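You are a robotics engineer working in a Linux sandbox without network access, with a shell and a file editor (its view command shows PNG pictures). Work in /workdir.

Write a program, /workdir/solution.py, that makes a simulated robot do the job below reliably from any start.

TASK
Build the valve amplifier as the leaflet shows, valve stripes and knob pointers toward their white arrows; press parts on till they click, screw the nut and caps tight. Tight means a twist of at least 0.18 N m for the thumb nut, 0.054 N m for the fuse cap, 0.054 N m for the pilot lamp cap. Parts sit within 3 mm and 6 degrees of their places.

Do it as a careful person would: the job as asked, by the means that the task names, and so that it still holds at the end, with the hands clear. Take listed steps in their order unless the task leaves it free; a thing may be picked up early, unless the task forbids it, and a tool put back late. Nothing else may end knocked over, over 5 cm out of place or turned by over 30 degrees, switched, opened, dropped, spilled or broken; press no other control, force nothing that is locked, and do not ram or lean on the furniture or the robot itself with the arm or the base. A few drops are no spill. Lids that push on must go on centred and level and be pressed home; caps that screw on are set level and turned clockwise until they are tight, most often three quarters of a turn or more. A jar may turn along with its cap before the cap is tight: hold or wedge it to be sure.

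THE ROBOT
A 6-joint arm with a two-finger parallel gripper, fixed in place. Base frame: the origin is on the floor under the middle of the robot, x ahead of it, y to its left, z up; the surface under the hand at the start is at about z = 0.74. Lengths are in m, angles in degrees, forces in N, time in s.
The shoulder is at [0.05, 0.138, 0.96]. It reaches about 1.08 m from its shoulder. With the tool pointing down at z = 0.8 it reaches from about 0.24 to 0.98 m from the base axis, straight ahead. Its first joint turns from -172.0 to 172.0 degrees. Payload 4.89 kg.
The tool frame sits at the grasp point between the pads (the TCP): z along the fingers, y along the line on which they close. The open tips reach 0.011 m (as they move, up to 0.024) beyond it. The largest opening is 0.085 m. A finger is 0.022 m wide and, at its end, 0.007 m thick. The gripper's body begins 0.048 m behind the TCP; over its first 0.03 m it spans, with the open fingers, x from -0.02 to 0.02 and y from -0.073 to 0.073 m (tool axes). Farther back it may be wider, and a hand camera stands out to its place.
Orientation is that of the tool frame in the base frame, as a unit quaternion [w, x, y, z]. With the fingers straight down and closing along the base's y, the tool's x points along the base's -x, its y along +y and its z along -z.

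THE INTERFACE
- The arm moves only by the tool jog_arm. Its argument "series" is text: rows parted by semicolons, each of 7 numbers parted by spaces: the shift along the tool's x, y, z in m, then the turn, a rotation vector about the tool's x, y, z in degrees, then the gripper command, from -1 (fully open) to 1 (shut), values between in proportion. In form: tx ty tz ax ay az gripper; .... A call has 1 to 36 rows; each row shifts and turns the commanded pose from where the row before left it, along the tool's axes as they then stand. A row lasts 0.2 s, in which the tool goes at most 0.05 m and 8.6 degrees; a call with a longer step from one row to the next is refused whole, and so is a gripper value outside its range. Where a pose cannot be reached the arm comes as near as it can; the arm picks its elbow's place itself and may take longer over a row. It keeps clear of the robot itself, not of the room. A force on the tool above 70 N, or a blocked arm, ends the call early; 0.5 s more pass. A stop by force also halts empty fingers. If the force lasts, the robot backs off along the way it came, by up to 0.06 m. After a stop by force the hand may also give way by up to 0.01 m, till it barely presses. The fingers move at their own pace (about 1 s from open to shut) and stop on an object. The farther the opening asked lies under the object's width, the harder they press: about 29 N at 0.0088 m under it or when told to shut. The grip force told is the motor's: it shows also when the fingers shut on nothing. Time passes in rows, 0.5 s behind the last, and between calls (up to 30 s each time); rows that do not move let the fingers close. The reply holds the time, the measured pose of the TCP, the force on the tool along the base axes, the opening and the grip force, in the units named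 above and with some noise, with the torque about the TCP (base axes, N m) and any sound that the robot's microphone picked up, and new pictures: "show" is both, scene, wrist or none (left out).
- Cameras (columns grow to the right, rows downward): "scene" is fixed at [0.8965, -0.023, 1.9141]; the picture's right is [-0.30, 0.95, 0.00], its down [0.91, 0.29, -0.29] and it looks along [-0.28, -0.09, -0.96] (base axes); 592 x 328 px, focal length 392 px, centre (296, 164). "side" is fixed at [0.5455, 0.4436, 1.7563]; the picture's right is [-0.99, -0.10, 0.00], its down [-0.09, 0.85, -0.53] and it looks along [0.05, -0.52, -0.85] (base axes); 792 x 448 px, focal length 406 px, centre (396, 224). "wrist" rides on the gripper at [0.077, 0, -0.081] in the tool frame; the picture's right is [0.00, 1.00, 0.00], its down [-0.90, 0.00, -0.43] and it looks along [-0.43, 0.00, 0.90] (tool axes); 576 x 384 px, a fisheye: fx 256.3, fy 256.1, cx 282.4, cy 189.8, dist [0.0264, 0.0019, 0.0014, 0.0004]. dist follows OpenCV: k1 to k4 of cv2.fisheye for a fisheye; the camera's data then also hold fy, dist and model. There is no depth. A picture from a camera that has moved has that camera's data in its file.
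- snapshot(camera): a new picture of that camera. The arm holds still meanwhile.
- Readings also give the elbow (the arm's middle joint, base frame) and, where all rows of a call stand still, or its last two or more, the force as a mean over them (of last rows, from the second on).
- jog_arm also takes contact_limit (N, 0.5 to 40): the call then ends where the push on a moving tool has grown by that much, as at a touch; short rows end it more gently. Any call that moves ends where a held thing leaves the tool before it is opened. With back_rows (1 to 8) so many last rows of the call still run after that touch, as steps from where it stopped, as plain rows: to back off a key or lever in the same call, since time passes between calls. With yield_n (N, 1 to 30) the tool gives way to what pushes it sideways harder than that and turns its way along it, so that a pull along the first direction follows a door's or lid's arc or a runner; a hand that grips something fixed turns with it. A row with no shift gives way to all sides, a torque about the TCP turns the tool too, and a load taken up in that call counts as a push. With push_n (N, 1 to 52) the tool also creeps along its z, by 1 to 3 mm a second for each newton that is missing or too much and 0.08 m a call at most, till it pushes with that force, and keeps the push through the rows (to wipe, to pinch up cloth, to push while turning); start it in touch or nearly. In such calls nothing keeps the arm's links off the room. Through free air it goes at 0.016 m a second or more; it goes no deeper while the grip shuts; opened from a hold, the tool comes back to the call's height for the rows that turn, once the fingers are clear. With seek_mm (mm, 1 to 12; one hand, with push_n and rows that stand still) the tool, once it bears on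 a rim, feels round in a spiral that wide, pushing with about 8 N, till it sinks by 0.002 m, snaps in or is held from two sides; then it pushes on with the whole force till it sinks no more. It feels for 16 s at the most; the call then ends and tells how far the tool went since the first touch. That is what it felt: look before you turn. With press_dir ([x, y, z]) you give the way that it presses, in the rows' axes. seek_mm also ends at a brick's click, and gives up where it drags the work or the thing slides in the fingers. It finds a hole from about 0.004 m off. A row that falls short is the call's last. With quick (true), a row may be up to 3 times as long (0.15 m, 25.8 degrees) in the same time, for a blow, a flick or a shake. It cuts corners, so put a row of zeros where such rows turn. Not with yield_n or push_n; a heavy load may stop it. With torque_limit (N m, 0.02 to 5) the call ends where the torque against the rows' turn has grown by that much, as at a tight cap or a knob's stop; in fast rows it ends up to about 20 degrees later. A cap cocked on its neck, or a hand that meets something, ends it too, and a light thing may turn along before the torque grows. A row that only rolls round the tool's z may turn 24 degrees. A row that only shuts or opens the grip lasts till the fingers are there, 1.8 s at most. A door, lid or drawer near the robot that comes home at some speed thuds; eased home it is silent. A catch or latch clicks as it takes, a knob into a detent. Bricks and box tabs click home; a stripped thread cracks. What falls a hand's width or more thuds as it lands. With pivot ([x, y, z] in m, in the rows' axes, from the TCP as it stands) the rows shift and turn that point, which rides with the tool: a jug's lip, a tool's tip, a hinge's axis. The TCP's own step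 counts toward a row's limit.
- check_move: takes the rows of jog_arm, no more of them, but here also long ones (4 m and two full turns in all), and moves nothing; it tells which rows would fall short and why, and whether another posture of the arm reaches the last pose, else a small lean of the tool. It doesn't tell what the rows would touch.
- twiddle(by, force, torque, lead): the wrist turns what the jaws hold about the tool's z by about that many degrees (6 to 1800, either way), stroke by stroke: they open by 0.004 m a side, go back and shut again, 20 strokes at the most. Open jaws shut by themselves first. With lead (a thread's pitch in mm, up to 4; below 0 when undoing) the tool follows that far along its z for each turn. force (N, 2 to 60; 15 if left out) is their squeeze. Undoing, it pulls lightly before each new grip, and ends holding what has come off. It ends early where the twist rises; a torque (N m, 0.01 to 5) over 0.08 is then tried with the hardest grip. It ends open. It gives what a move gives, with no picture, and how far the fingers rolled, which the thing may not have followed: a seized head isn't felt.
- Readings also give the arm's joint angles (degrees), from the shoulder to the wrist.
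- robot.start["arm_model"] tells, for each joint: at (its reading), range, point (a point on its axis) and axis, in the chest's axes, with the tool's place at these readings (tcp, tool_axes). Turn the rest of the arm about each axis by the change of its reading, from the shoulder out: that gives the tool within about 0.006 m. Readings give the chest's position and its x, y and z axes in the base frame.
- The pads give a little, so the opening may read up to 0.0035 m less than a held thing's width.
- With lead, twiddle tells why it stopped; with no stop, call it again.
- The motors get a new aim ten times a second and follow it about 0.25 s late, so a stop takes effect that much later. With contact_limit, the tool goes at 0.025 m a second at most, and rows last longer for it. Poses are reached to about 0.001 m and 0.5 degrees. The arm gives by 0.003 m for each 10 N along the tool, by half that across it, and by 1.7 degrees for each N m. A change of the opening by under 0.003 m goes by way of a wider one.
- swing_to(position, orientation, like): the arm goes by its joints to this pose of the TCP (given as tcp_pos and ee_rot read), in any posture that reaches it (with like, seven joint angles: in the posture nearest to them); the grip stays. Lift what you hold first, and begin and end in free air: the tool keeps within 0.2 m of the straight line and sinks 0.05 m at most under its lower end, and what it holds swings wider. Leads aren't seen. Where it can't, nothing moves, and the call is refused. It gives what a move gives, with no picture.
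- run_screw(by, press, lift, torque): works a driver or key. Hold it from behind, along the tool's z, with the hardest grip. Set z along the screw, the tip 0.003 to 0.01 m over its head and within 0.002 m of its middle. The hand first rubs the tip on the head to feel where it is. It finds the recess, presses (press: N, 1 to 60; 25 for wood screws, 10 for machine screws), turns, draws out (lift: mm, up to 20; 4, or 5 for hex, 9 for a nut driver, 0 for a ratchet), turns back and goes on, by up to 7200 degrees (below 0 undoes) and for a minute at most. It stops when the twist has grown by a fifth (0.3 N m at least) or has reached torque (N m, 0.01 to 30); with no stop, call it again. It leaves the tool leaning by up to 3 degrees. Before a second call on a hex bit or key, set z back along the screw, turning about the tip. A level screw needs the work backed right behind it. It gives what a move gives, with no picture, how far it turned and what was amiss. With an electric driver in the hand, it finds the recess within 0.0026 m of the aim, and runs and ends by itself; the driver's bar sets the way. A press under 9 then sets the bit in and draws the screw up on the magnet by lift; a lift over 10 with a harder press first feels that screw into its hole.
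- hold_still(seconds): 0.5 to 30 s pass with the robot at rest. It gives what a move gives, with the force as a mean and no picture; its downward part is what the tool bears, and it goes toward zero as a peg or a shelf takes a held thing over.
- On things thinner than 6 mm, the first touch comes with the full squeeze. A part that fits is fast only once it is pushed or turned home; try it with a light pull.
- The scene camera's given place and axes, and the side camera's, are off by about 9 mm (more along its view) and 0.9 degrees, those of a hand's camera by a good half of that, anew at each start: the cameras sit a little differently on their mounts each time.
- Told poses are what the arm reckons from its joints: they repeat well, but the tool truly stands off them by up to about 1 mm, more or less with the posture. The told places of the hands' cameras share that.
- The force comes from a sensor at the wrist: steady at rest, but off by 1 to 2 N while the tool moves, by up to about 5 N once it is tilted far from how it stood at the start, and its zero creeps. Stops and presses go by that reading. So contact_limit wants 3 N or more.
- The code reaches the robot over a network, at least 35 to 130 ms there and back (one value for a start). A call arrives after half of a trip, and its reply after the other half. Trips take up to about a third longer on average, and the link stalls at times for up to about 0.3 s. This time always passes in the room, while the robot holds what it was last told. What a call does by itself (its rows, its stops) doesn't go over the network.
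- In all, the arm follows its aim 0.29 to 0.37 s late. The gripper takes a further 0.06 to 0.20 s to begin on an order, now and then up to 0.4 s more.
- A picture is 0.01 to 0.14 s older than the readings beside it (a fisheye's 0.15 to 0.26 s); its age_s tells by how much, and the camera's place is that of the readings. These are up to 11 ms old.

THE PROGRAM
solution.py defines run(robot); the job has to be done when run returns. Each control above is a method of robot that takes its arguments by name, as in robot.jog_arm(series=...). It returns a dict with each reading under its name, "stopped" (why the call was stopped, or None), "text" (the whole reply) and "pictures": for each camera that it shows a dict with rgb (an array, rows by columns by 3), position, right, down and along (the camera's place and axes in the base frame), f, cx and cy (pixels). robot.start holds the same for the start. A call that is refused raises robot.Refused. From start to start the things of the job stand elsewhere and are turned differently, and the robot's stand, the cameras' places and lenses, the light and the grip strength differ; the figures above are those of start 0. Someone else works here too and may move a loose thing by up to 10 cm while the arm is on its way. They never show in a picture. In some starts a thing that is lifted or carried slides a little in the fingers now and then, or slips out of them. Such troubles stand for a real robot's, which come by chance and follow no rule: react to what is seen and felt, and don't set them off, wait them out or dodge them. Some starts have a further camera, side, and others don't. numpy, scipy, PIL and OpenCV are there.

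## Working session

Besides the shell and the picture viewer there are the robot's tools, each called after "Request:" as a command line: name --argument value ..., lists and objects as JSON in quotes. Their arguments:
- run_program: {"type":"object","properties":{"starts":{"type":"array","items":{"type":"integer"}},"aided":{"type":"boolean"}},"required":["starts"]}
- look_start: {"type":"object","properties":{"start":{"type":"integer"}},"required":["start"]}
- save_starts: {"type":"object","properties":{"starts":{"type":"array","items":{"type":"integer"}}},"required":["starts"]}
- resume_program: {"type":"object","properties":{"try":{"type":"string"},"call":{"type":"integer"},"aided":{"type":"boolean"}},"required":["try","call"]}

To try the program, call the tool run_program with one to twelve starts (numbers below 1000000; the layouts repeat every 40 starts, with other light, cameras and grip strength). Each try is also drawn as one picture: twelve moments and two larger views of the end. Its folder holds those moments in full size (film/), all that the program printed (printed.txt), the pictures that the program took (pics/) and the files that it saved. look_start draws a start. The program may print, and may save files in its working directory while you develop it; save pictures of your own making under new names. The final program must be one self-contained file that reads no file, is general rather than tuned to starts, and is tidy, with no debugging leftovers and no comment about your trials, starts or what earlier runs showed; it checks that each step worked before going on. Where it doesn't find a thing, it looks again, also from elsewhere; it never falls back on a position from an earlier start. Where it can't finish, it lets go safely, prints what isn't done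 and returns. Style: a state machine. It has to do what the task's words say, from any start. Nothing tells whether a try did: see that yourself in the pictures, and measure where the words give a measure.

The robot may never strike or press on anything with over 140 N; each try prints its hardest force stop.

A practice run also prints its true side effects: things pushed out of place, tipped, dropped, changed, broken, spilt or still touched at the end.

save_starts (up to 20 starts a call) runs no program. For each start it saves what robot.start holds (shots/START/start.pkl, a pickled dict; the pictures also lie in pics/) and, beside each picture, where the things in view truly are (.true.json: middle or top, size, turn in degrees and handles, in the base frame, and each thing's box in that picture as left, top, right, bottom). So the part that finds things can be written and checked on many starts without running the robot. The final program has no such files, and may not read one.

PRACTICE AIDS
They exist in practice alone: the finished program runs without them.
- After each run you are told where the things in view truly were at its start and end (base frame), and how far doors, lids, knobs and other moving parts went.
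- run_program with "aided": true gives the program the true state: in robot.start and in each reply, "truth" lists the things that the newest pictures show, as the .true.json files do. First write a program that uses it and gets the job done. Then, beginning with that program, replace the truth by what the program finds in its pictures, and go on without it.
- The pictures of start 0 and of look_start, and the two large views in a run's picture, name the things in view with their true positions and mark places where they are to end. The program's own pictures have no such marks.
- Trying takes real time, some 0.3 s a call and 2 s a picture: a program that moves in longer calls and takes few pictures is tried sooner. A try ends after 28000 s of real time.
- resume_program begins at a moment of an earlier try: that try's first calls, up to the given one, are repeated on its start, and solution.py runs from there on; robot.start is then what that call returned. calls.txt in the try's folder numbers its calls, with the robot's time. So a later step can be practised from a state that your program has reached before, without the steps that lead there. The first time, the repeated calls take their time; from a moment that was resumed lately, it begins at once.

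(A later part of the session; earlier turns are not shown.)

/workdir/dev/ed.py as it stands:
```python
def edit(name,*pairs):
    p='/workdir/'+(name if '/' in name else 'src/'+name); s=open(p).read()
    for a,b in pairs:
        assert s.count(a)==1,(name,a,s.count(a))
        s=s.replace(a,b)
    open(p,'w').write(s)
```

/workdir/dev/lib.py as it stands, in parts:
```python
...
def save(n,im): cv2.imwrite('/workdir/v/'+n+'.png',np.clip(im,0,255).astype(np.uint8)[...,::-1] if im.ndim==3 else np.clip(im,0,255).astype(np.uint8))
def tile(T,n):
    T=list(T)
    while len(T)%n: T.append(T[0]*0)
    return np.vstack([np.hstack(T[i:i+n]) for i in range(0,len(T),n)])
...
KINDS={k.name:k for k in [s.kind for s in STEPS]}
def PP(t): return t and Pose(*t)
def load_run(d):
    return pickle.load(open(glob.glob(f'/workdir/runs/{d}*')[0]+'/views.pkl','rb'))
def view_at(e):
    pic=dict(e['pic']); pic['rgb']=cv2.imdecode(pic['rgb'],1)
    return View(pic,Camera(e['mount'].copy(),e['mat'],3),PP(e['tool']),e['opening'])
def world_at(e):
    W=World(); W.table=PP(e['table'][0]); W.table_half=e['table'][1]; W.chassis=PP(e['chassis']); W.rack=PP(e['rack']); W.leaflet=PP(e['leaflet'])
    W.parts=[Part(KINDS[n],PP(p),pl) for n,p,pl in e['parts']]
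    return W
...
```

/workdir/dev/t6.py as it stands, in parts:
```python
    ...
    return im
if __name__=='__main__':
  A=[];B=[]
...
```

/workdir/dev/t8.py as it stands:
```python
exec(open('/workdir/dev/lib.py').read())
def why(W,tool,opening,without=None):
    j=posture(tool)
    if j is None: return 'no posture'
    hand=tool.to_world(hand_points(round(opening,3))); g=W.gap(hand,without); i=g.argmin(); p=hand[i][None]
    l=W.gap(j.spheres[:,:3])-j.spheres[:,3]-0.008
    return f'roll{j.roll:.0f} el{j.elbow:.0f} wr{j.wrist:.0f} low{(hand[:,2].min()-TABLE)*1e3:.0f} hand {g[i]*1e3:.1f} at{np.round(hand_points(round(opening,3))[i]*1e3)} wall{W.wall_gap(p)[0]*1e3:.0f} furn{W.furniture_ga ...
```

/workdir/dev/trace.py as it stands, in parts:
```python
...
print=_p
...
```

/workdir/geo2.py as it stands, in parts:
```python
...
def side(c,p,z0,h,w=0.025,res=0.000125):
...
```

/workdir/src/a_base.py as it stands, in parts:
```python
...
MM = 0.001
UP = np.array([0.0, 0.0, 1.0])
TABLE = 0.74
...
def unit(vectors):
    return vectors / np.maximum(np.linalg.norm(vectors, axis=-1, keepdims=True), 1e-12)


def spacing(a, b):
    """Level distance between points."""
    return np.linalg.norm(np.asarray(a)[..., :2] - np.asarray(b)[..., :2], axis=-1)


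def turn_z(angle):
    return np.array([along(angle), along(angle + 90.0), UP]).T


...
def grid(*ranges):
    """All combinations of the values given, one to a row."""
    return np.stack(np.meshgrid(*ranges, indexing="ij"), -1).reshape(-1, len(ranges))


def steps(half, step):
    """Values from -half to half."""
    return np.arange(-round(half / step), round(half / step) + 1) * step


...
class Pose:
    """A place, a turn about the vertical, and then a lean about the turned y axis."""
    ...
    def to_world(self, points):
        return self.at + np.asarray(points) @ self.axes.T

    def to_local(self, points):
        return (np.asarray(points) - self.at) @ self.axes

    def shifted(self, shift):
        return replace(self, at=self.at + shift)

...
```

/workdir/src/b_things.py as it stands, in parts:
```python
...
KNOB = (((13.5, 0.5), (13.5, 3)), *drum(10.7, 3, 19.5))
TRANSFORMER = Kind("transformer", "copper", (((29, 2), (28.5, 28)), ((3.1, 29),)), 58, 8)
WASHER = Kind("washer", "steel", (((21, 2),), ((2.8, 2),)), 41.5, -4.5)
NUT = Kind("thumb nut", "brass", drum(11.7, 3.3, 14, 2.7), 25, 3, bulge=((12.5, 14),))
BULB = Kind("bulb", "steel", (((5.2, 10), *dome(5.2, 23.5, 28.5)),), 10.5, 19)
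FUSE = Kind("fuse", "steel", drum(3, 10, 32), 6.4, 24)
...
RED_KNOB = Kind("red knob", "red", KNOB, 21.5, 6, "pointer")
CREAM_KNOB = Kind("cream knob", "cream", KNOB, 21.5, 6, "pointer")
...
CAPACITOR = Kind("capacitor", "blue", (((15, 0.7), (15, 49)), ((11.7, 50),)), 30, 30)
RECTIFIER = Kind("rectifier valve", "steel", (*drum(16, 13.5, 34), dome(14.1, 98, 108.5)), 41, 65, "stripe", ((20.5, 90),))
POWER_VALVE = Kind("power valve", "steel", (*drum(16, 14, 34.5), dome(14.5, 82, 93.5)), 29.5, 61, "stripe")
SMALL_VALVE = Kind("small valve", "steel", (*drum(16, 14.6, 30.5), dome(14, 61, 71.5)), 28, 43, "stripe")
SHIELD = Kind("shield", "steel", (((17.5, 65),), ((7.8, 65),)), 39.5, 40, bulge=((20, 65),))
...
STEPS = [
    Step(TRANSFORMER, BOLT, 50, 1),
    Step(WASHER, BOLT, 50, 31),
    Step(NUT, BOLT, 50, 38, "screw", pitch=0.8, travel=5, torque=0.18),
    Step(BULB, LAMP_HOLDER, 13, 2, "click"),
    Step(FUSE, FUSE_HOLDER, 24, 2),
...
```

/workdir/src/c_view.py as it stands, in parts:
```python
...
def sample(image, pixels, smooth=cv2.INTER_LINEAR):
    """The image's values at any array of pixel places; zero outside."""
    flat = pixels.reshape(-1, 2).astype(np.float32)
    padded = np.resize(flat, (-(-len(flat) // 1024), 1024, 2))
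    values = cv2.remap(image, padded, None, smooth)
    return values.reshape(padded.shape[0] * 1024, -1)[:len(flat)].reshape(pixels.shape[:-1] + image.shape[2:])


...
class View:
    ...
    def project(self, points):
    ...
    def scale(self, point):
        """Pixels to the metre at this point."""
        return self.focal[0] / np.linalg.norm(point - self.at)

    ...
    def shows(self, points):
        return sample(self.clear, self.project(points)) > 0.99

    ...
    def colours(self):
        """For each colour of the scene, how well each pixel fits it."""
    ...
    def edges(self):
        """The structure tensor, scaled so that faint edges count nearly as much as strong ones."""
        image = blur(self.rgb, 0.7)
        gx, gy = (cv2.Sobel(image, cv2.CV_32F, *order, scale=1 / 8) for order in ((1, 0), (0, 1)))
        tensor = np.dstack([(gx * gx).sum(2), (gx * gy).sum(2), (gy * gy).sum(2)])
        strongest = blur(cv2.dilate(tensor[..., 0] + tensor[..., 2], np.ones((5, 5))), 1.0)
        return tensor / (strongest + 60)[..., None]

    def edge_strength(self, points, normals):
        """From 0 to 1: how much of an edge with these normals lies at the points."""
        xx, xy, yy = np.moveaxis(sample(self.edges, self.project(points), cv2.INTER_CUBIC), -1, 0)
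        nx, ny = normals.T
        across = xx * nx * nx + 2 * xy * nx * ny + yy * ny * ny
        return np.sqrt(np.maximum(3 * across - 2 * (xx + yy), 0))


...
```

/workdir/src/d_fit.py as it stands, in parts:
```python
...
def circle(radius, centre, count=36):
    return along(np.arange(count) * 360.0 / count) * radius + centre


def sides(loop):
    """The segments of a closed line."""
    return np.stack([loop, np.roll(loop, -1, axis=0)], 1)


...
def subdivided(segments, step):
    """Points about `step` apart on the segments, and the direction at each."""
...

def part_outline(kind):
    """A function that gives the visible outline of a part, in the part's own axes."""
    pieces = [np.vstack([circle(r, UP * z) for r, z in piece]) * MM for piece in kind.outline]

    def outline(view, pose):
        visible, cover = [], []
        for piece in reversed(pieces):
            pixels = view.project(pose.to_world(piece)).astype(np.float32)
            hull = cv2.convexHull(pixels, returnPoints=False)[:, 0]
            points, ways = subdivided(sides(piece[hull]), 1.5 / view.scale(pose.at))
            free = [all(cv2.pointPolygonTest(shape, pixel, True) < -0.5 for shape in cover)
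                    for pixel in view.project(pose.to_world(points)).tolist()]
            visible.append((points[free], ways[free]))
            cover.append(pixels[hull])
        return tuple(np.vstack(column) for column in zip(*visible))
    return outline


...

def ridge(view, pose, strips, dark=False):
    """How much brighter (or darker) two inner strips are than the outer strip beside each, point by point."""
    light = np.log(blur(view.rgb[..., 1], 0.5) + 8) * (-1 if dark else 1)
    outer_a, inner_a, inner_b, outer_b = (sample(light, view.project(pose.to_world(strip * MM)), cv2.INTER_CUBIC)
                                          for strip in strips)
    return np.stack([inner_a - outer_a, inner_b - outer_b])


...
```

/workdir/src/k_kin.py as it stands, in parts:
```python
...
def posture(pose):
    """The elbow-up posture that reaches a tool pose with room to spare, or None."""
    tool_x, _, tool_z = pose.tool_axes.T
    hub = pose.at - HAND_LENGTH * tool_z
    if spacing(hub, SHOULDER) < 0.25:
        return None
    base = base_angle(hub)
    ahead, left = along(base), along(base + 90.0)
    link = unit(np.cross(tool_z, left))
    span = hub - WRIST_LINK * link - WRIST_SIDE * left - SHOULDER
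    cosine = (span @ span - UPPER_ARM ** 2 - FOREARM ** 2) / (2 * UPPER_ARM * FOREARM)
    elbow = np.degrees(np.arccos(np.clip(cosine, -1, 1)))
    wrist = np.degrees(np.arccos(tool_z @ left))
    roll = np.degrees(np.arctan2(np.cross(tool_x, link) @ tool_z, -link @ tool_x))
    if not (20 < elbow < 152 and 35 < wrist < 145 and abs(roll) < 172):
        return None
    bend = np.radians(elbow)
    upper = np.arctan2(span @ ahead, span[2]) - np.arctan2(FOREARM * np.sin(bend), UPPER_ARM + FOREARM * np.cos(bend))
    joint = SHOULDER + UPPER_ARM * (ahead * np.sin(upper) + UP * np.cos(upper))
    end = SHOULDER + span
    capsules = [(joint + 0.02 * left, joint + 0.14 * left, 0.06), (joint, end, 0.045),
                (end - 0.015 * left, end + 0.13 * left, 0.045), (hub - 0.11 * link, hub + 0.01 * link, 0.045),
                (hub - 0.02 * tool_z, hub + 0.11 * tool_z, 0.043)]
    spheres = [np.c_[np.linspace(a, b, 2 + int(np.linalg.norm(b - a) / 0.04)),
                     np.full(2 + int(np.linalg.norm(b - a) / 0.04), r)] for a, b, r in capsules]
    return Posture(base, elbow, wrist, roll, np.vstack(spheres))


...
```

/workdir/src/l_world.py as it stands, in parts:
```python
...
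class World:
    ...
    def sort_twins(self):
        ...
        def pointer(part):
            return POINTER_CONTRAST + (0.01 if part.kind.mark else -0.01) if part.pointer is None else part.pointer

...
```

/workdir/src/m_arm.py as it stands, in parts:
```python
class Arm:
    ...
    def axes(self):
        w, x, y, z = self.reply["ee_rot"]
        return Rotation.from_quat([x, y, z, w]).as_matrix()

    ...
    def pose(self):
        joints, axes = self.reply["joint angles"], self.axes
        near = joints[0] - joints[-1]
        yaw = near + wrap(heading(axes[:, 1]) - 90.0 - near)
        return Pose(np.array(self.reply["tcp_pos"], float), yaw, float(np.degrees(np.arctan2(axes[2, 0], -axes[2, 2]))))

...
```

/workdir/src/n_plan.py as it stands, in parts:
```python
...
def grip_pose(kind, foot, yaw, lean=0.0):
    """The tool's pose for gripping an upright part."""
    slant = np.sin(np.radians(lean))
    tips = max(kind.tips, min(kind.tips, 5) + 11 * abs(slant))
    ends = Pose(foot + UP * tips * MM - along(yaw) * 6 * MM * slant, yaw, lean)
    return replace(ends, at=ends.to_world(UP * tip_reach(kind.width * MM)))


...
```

View /workdir/v/a.png

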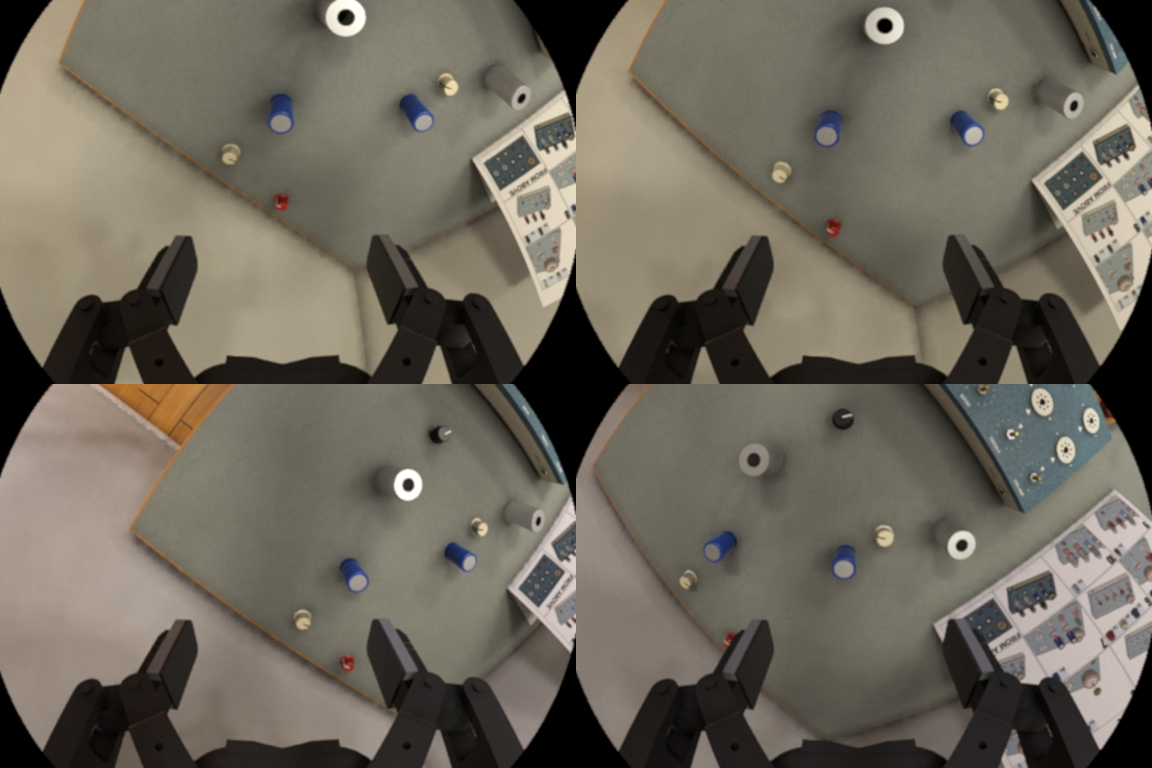

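```bash
cd /workdir && cat > dev/t13.py <<'E'
exec(open('/workdir/dev/t8.py').read())
src=open('/workdir/src/k_kin.py').read().replace('20 < elbow < 152 and 35 < wrist < 145 and abs(roll) < 172','elbow>0.1')
exec(src)
R=load_run('021_start10')
e=[e for e in R if e['step']==6][-1]; W=world_at(e); part=[p for p in W.parts if p.kind is RED_KNOB][0]
for lean in (42,52,62,72,-36,-42,-48):
  for y in range(-180,180,7):
    g=grip_pose(RED_KNOB,part.pose.at,y,lean)
    if posture(g): print(lean,y,why(W,g,0.0295,part.pose.at))
E
python3 dev/t13.py
```

```text
42 121 roll-173 el11 wr96 low5 hand 5.0 at[-11.  22. -24.] wall9 furn319 links 19 #21
42 128 roll-179 el16 wr91 low5 hand 3.6 at[-11.  22. -24.] wall8 furn321 links 19 #20
42 135 roll174 el19 wr85 low5 hand 0.8 at[-20.  65.  46.] wall5 furn316 links 19 #20
42 142 roll168 el19 wr79 low5 hand -7.0 at[-20.  65.  46.] wall-3 furn324 links 20 #21
42 149 roll162 el16 wr74 low5 hand -14.2 at[-20.  65.  46.] wall-10 furn332 links 22 #21
42 156 roll155 el11 wr69 low5 hand -20.9 at[-20.  65.  46.] wall-17 furn340 links 17 #29
52 114 roll-169 el15 wr104 low5 hand 7.5 at[-11.  22. -24.] wall11 furn316 links -18 #19
52 121 roll-174 el22 wr98 low5 hand 5.7 at[-11.  22. -24.] wall10 furn318 links -25 #21
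52 128 roll-179 el26 wr91 low5 hand 4.2 at[-11.  22. -24.] wall8 furn320 links -27 #21
52 135 roll175 el28 wr84 low5 hand 3.0 at[-11.  22. -24.] wall7 furn322 links -24 #21
52 142 roll170 el28 wr77 low5 hand -0.7 at[-20.  65.  46.] wall3 furn317 links -8 #21
52 149 roll164 el26 wr71 low5 hand -9.0 at[-20.  65.  46.] wall-5 furn326 links 9 #30
52 156 roll158 el23 wr64 low5 hand -16.8 at[-20.  65.  46.] wall-13 furn334 links 16 #29
52 163 roll151 el16 wr58 low5 hand -23.9 at[-20.  65.  46.] wall-20 furn342 links 10 #29
62 114 roll-171 el14 wr106 low5 hand 8.5 at[-11.  22. -24.] wall12 furn315 links -26 #19
62 121 roll-175 el22 wr99 low5 hand 6.6 at[-11.  22. -24.] wall11 furn317 links -30 #21
62 128 roll-180 el27 wr91 low5 hand 3.8 at[ 58.  25. 140.] wall147 furn270 links -40 #21
62 135 roll176 el29 wr83 low5 hand 3.8 at[-11.  22. -24.] wall8 furn321 links -30 #21
62 142 roll172 el28 wr75 low5 hand 2.9 at[-11.  22. -24.] wall7 furn322 links -29 #21
62 149 roll167 el27 wr67 low5 hand -4.4 at[-20.  65.  46.] wall-0 furn320 links -5 #30
62 156 roll162 el22 wr60 low5 hand -13.1 at[-20.  65.  46.] wall-9 furn330 links 2 #28
62 163 roll156 el15 wr53 low5 hand -21.3 at[-20.  65.  46.] wall-17 furn338 links 12 #28
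72 121 roll-177 el12 wr100 low-6 hand 7.8 at[-11.  22. -24.] wall12 furn316 links -56 #19
72 128 roll-180 el20 wr91 low-6 hand 2.5 at[ 58.  25. 140.] wall148 furn256 links -53 #20
72 135 roll177 el22 wr82 low-6 hand 3.1 at[ 58.  13. 140.] wall141 furn260 links -53 #21
72 142 roll175 el22 wr74 low-6 hand 2.9 at[ 58. -12. 140.] wall144 furn258 links -27 #29
72 149 roll171 el18 wr65 low-6 hand -0.5 at[-20.  65.  46.] wall4 furn316 links -27 #28
72 156 roll168 el9 wr57 low-6 hand -10.0 at[-20.  65.  46.] wall-6 furn326 links -9 #28
-42 -61 roll9 el8 wr98 low5 hand 5.5 at[ 11. -22. -24.] wall9 furn318 links 19 #21
-42 -54 roll2 el15 wr92 low5 hand 4.0 at[ 11. -22. -24.] wall8 furn320 links 19 #21
-42 -47 roll-4 el18 wr87 low5 hand 2.7 at[ 11. -22. -24.] wall7 furn322 links 19 #21
-42 -40 roll-10 el19 wr81 low5 hand -4.8 at[ 20. -65.  46.] wall-1 furn322 links 20 #21
-42 -33 roll-17 el17 wr76 low5 hand -12.2 at[ 20. -65.  46.] wall-8 furn330 links 22 #20
-42 -26 roll-23 el13 wr70 low5 hand -19.1 at[ 20. -65.  46.] wall-15 furn338 links 20 #30
-48 -68 roll14 el8 wr105 low5 hand 7.7 at[ 11. -22. -24.] wall12 furn316 links -2 #21
-48 -61 roll8 el18 wr99 low5 hand 5.9 at[ 11. -22. -24.] wall10 furn318 links -8 #20
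-48 -54 roll2 el23 wr93 low5 hand 4.3 at[ 11. -22. -24.] wall8 furn320 links -8 #21
-48 -47 roll-3 el25 wr86 low5 hand -0.9 at[-98. -20. 125.] wall143 furn278 links -8 #21
-48 -40 roll-9 el25 wr80 low5 hand -0.8 at[ 20. -65.  46.] wall3 furn318 links -7 #20
-48 -33 roll-15 el24 wr74 low5 hand -8.8 at[ 20. -65.  46.] wall-5 furn326 links 7 #21
-48 -26 roll-22 el21 wr68 low5 hand -16.4 at[ 20. -65.  46.] wall-12 furn334 links 15 #20
-48 -19 roll-28 el15 wr62 low5 hand -23.3 at[ 20. -65.  46.] wall-19 furn342 links 12 #29
```

```bash
cd /workdir && cat > dev/fallen.py <<'E'
exec(open('/workdir/dev/lib.py').read())
def fallen():
    for d in ('021_start2','021_start3','021_start7','021_start8'):
        for e in load_run(d):
            if e['state'] in('fallen','fallen2'):
                name=e['part'][0]; at=PP(e['part'][1]).at
                key={'transformer':'transformer','thumb nut':'nut'}.get(name,name.split()[-1])
                tr=[t for t in e['truth'] or [] if key in t['name'] and spacing(t['centre'],at)<0.25 and (name.split()[0] in t['name'] or 'knob' not in name and 'valve' not in name) and (('shield' in t['name'])==(name=='shield'))]
                tr=[t for t in tr if not any(pl!='junk' and spacing(p[0],t['centre'])<0.012 or pl=='junk' and spacing(p[0],t['centre'])<0.004 for n,p,pl in e['parts'])]
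                yield d,e,KINDS[name],(min(tr,key=lambda t:spacing(t['centre'],at)) if tr else None)
if __name__=='__main__':
    T=[]
    for d,e,k,t in fallen():
        if e['state']=='fallen2':
            v=view_at(e); c=v.project(np.array(t['centre']) if t else PP(e['part'][1]).at)
            h=75 if t and k.height>0.04 else 45 if t else 150
            im=cv2.resize(cv2.getRectSubPix(v.rgb,(2*h,2*h),tuple(map(float,c))),(180,180),interpolation=cv2.INTER_CUBIC)
            cv2.putText(im,f"{d[-1]} {k.name[:9]} {t and t['tilt']} {t and round((t['centre'][2]-TABLE)*1e3)}",(2,12),0,0.45,(255,255,0),1)
            T.append((STEPS.index(next(s for s in STEPS if s.kind is k)),len(T),im))
    save('a',tile([x[2] for x in sorted(T,key=lambda x:x[:2])],10)); print(len(T))
    print([t for _,_,_,t in fallen() if t][30])
E
python3 dev/fallen.py
```

```text
71
{'name': 'small valve', 'centre': [0.415, -0.391, 0.015], 'size': [0.032, 0.032, 0.07], 'yaw': 80.0, 'tilt': 93, 'foot_top_z': [-0.009, 0.04]}
```

View /workdir/v/a.png

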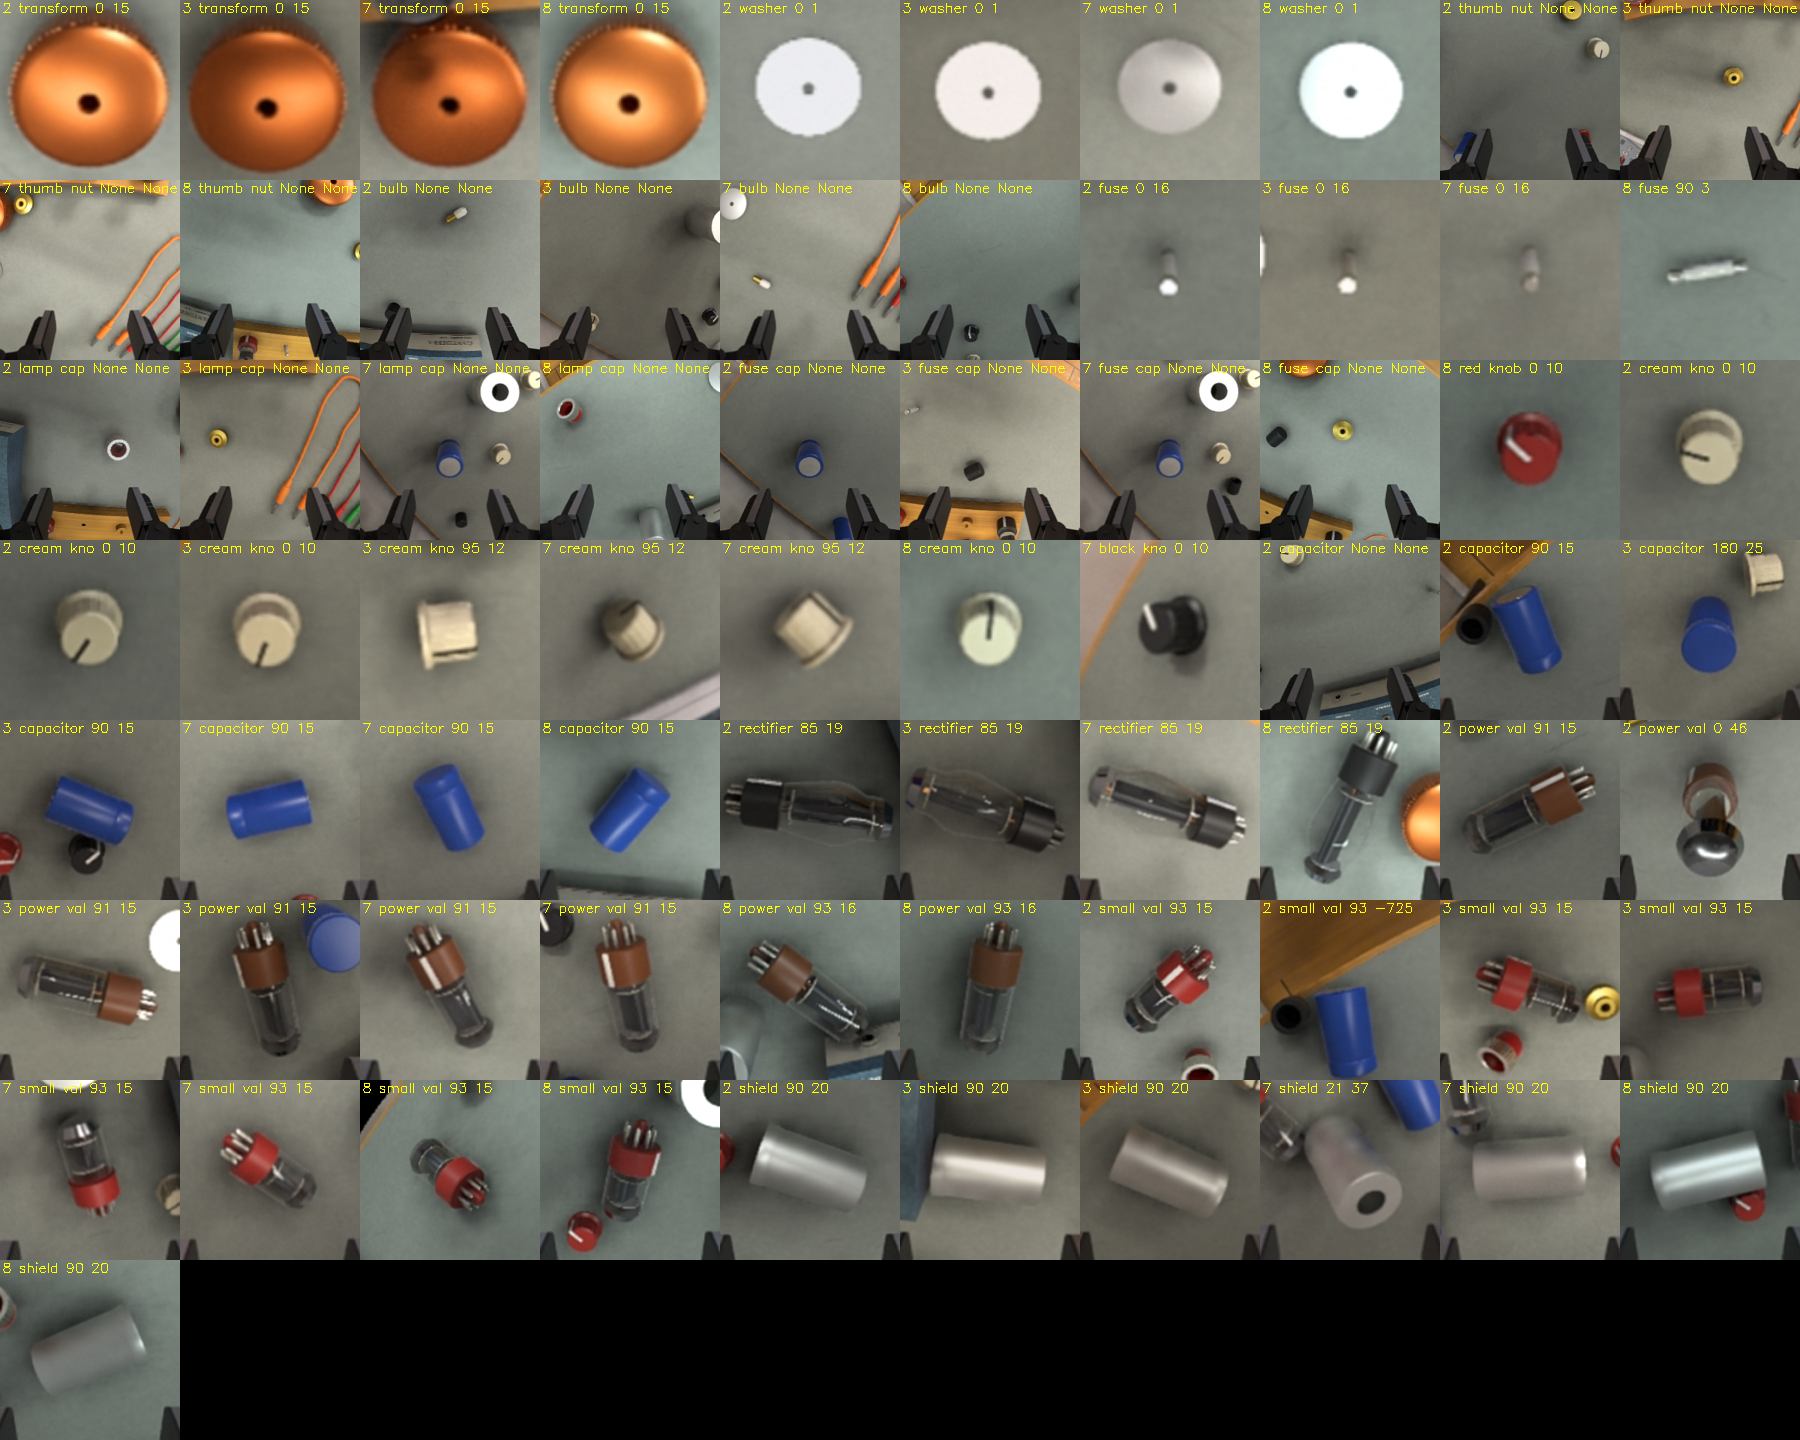

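```bash
cd /workdir && cp -r src dev/src_v2 && cat > dev/t13.py <<'E'
exec(open('/workdir/dev/fallen.py').read().split("if __name__")[0])
seen=set(); T=[]
for d,e,k,t in fallen():
    if t and k.name not in seen: seen.add(k.name); print(k.name,t['size'])
for d,e,k,t in fallen():
    if e['state']=='fallen2' and t and 80<t['tilt']<100 and t['centre'][2]>0.7 and k in(RECTIFIER,POWER_VALVE,SMALL_VALVE,SHIELD,CAPACITOR,FUSE,CREAM_KNOB) and d[-1] in '7' + ('8' if k is FUSE else ''):
        v=view_at(e); c=np.array(t['centre'])
        # orthographic resample at axis height
        g=grid(steps(0.06,0.0003),steps(0.06,0.0003),[0.0]).reshape(401,401,3)+c
        im=sample(v.rgb,v.project(g),cv2.INTER_CUBIC).copy(); print(k.name,t['yaw'],end='; ')
        for i in range(0,401,33): cv2.circle(im,(i,200),1,(0,255,0),-1); cv2.circle(im,(200,i),1,(0,255,0),-1)
        T.append(im)
save('a',tile(T[:12],4))
E
python3 dev/t13.py
```

```text
transformer [0.058, 0.058, 0.03]
washer [0.042, 0.042, 0.002]
fuse [0.006, 0.006, 0.032]
cream knob [0.027, 0.027, 0.02]
capacitor [0.03, 0.03, 0.05]
rectifier valve [0.041, 0.041, 0.108]
power valve [0.032, 0.032, 0.092]
small valve [0.032, 0.032, 0.07]
shield [0.04, 0.04, 0.065]
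black knob [0.027, 0.027, 0.02]
red knob [0.027, 0.027, 0.02]
cream knob -75.0; cream knob -75.0; capacitor -27.0; capacitor -107.0; rectifier valve -157.0; power valve -50.0; power valve -120.0; small valve -87.0; small valve -110.0; shield -33.0; fuse 11.0; 
```

View /workdir/v/a.png

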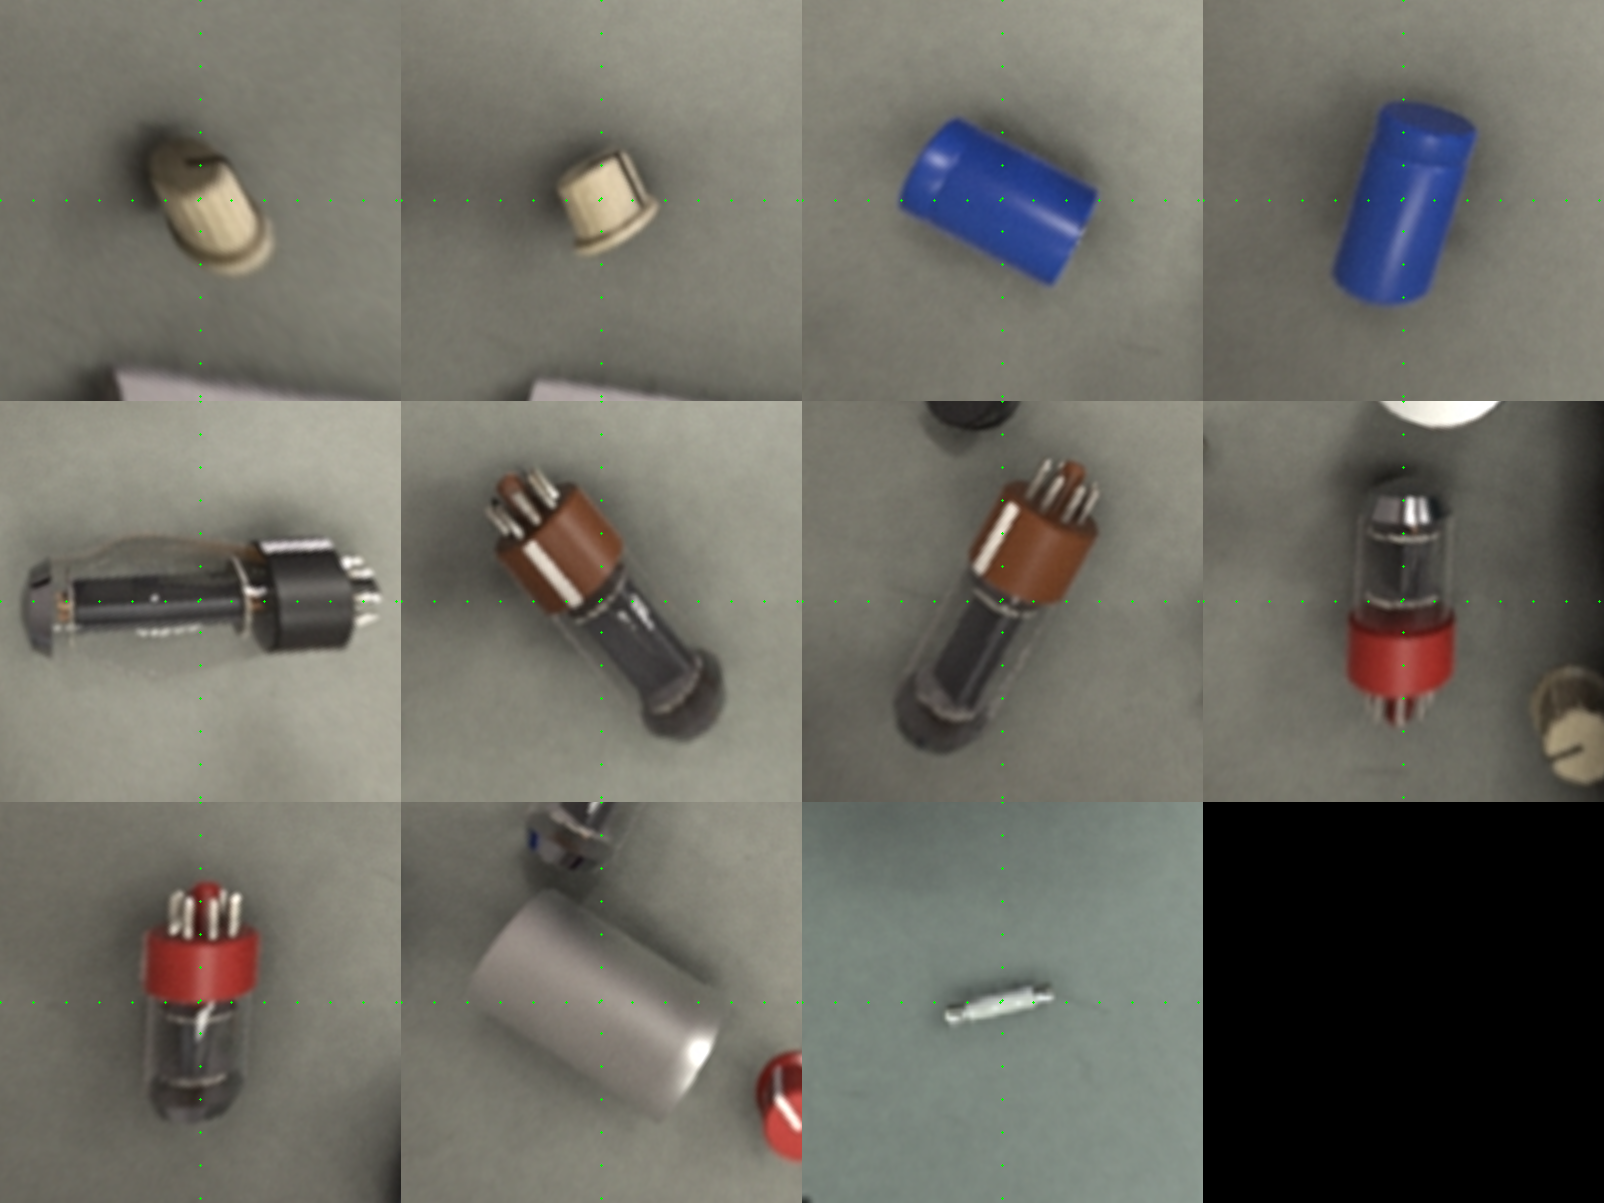

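```bash
cd /workdir && cat > src/b_things.py <<'E'


# ---------------------------------------------------------------- the kit (millimetres)

@dataclass(frozen=True)
class Kind:
    """A sort of part. Its shape is a stack of convex pieces, each a list of (radius, height)."""
    name: str
    colour: str
    band: tuple           # the heights between which it has that colour
    outline: tuple        # the pieces that show clearly from above
    width: float          # between the pads
    tips: float           # height of the finger tips above the foot, when gripped
    mark: str = ""        # what shows its direction: a pointer or a stripe
    underside: tuple = ()  # the pieces that show once it has fallen over
    tilts: tuple = ()     # the leans at which it may then lie
    bulge: tuple = ()     # (radius, top) of what the outline leaves out

    @cached_property
    def hull(self):
        """Radii and tops, in metres, of upright cylinders that together hold the part."""
        return np.array([np.vstack(self.outline).max(0), *self.bulge]) * MM

    @property
    def radius(self):
        return self.hull[:, 0].max()

    @property
    def height(self):
        return self.hull[:, 1].max()

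    def resting(self, point, yaw=0.0, lean=0.0, height=0.0):
        """The pose of a part that rests on the floor at `point`, with this height of its axis over that."""
        radii, heights = np.vstack([*self.outline, *self.underside, (0, 0)]).T * MM
        axis = Pose(point, yaw, lean).axes[:, 2]
        lift = np.max(radii * np.hypot(*axis[:2]) - heights * axis[2])
        return Pose(point - height * axis * [1, 1, 0] + UP * lift, yaw, lean)


def rings(height, *radii):
    return tuple(((radius, height),) for radius in radii)


def drum(radius, foot, top, *circles):
    """A cylinder, with its top face and the circles on that."""
    return ((radius, foot), (radius, top)), *rings(top, radius, *circles)


def dome(radius, foot, top):
    return tuple((radius * np.cos(a), foot + (top - foot) * np.sin(a)) for a in np.radians([0, 20, 40, 60, 80]))


def knob(colour):
    return Kind(f"{colour} knob", colour, (3, 19), (((13.5, 0.5), (13.5, 3)), *drum(10.7, 3, 19.5)), 21.5, 6,
                "pointer", rings(0.5, 13.5, 3), (95, 180))


def valve(name, colour, base, crown, width, tips, tilt, bulge=()):
    return Kind(f"{name} valve", colour, base, (*drum(16, *base), dome(*crown)), width, tips,
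                "stripe", rings(base[0], 16), (tilt,), bulge)


TRANSFORMER = Kind("transformer", "copper", (2, 29), (((29, 2), (28.5, 28)), *rings(29, 3.1)), 58, 8)
WASHER = Kind("washer", "steel", (2, 2), rings(2, 21, 2.8), 41.5, -4.5)
NUT = Kind("thumb nut", "brass", (3, 14), drum(11.7, 3.3, 14, 2.7), 25, 3,
           underside=(((7, 0), (7, 3.3)), *rings(3.3, 11.7), *rings(0, 2.7)), tilts=(90, 180), bulge=((12.5, 14),))
BULB = Kind("bulb", "steel", (10, 28), (((5.2, 10), *dome(5.2, 23.5, 28.5)),), 10.5, 19,
            underside=(((3.3, 0), (3.3, 10)),), tilts=(90,))
FUSE = Kind("fuse", "steel", (10, 32), drum(3, 10, 32), 6.4, 24, underside=(((3, 0), (3, 32)),), tilts=(90,))
LAMP_CAP = Kind("lamp cap", "red", (10, 28), (*rings(10, 13), ((12, 10), *dome(12, 16, 28))), 26, 3,
                underside=(((13, 0), (13, 10)), *rings(0, 13, 10)), tilts=(95, 120, 150, 180))
FUSE_CAP = Kind("fuse cap", "black", (0, 20), drum(10.5, 0.4, 20.5), 21, 6,
                underside=rings(0.4, 10.5, 7.5), tilts=(90, 180))
RED_KNOB, CREAM_KNOB, BLACK_KNOB = map(knob, ("red", "cream", "black"))
CAPACITOR = Kind("capacitor", "blue", (1, 50), (((15, 0.7), (15, 49)), *rings(50, 11.7)), 30, 30,
                 underside=rings(0.7, 15), tilts=(90, 180))
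RECTIFIER = valve("rectifier", "black", (13.5, 34), (14.1, 98, 108.5), 41, 65, 85, ((20.5, 90),))
POWER_VALVE = valve("power", "brown", (14, 34.5), (14.5, 82, 93.5), 29.5, 61, 92)
SMALL_VALVE = valve("small", "red", (14.6, 30.5), (14, 61, 71.5), 28, 43, 93)
SHIELD = Kind("shield", "steel", (0, 65), rings(65, 17.5, 7.8), 39.5, 40,
              underside=(((20, 0), (20, 63.5)), *rings(0, 20, 17)), tilts=(90, 180), bulge=((20, 65),))

LOOSE = (TRANSFORMER, NUT, LAMP_CAP, FUSE_CAP, RED_KNOB, CREAM_KNOB, BLACK_KNOB, CAPACITOR, SHIELD)
TWINS = ((LAMP_CAP, RED_KNOB), (FUSE_CAP, BLACK_KNOB))   # a cap and a knob that look alike
MARK_CONTRAST = 0.22
E
sed -n '/^CHASSIS_HALF/,$p' dev/src_v2/b_things.py | sed '1i\\' >> src/b_things.py
sed -i 's/POINTER_CONTRAST/MARK_CONTRAST/g' src/*.py
python3 - <<'E'
exec(open('/workdir/dev/ed.py').read())
s=open('/workdir/src/d_fit.py').read()
a=s.index('def part_outline'); b=s.index('def ridge')
s=s[:a]+'''def part_outline(kind, whole=False):
    """A function that gives the visible outline of a part, in the part's own axes."""
    shapes = [np.array(piece) * MM for piece in kind.outline + kind.underside * whole]
    pieces = [np.vstack([circle(r, UP * z) for r, z in shape]) for shape in shapes]

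    def outline(view, pose):
        eye = pose.to_local(view.at)[2]
        order = [(abs(eye - np.clip(eye, z.min(), z.max())), np.ptp(z), r.max()) for r, z in (s.T for s in shapes)]
        visible, cover = [], []
        for _, piece in sorted(zip(order, pieces), key=lambda pair: pair[0]):
            pixels = view.project(pose.to_world(piece)).astype(np.float32)
            hull = cv2.convexHull(pixels, returnPoints=False)[:, 0]
            points, ways = subdivided(sides(piece[hull]), 1.5 / view.scale(pose.at))
            free = [all(cv2.pointPolygonTest(shape, pixel, True) < -0.5 for shape in cover)
                    for pixel in view.project(pose.to_world(points)).tolist()]
            visible.append((points[free], ways[free]))
            cover.append(pixels[hull])
        return tuple(np.vstack(column) for column in zip(*visible))
    return outline


def drawn_outline(*loops):
    """The same for lines that look alike from every side."""
    segments = np.vstack([sides(loop) for loop in loops])
    return lambda view, pose: subdivided(segments, 5.0 / view.scale(pose.at))


def align(views, outline, pose, x=0.0, y=0.0, z=0.0, yaw=0.0, lean=0.0, pull=0.0):
    """Moves the pose, within the spans given, to where its outline lies best on the edges.

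    Gives that pose and a score from 0 to 1. `pull` is what a move by a whole span costs.
    """
    spans = np.array([x, y, z, np.radians(yaw), np.radians(lean)])
    moved, score = np.zeros(5), 0.0
    for stage, pixels in enumerate((1.3, 0.45, 0.15)):
        seen = []
        for view in views:
            local, ways = outline(view, pose)
            shown = view.shows(pose.to_world(local))
            if shown.mean() > 0.25:
                chosen = np.flatnonzero(shown)[::1 if stage else 1 + shown.sum() // 130]
                seen.append((view, pose.to_world(local[chosen]), ways[chosen] @ pose.axes.T))
        if not seen:
            return pose, 0.0
        everything = np.vstack([points for _, points, _ in seen])
        middle, level = everything.mean(0), turn_z(pose.yaw).T
        lever = np.linalg.norm(everything - middle, axis=1).mean()
        step = pixels / np.mean([view.scale(pose.at) for view, _, _ in seen]) / np.array([1, 1, 1, lever, lever])
        reach = np.minimum(spans, 3 * step) if stage else spans
        moves = grid(*(steps(half, size) for half, size in zip(reach, step)))
        scores = np.zeros(len(moves))
        for view, points, ways in seen:
            tangent = unit(view.project(points + MM * ways) - view.project(points))
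            motions = np.stack([*np.broadcast_to(level[:, None], (3, *points.shape)),
                                np.cross(UP, points - middle), np.cross(level[1], points - middle)])
            strength = view.edge_strength(points + np.tensordot(moves, motions, 1), tangent[:, ::-1] * [1, -1])
            scores += strength.sum(1) / len(everything)
        best = np.argmax(scores - pull * (((moved + moves) / np.maximum(spans, 1e-9)) ** 2).sum(1))
        moved, score = moved + moves[best], scores[best]
        turned = Pose(np.zeros(3), pose.yaw + np.degrees(moves[best, 3]), pose.lean + np.degrees(moves[best, 4]))
        pose = turned.shifted(middle + moves[best, :3] @ level - turned.to_world(pose.to_local(middle)))
    return pose, float(score)


def colour_share(views, kind, pose):
    """How much of the part, in this pose, has the part's colour."""
    radius = 0.7 * kind.outline[0][0][0]
    points = pose.to_world(np.vstack([circle(radius, UP * z, 12) for z in np.linspace(*kind.band, 5)[1:]]) * MM)
    values = [sample(view.colours[kind.colour], view.project(points[view.shows(points)]))
              for view in views if view.shows(points).any()]
    return float(np.concatenate(values).mean()) if values else 0.0


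'''+s[b:]
open('/workdir/src/d_fit.py','w').write(s)
E
cat > dev/t13.py <<'E'
exec(open('/workdir/dev/fallen.py').read().split("if __name__")[0])
for d,e,k,t in fallen():
    if e['state']=='fallen2' and t and k in (POWER_VALVE,RECTIFIER) and t['tilt']>80:
        v=view_at(e); c=np.array(t['centre'])
        P=circle(0.024 if k is POWER_VALVE else 0.03,c); tt=sample(v.tints,v.project(P)); uv=tt[:,:2]-v.camera.mat
        i=uv[:,0].argmax() if k is POWER_VALVE else tt[:,2].argmin(); print(k.name,np.round(uv[i],2),{n:round(float(sample(x,v.project(P))[i]),2) for n,x in v.colours.items() if sample(x,v.project(P))[i]>0.1})
E
python3 dev/t13.py
```

```text
rectifier valve [0.05 0.01] {'black': 1.0, 'steel': 1.0, 'hollow': 0.52}
power valve [ 0.48 -0.33] {'copper': 0.96}
rectifier valve [0.02 0.06] {'black': 1.0, 'steel': 1.0, 'hollow': 1.0}
power valve [ 0.47 -0.32] {'copper': 0.86}
power valve [ 0.49 -0.34] {'copper': 1.0}
rectifier valve [0.02 0.05] {'black': 1.0, 'steel': 1.0, 'hollow': 0.91, 'print': 0.12}
power valve [ 0.43 -0.25] {'copper': 0.35}
power valve [ 0.48 -0.34] {'copper': 1.0, 'print': 0.42}
rectifier valve [0.04 0.03] {'black': 1.0, 'steel': 1.0, 'hollow': 0.34}
power valve [ 0.45 -0.27] {'copper': 0.56}
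power valve [ 0.45 -0.29] {'copper': 0.69}
```

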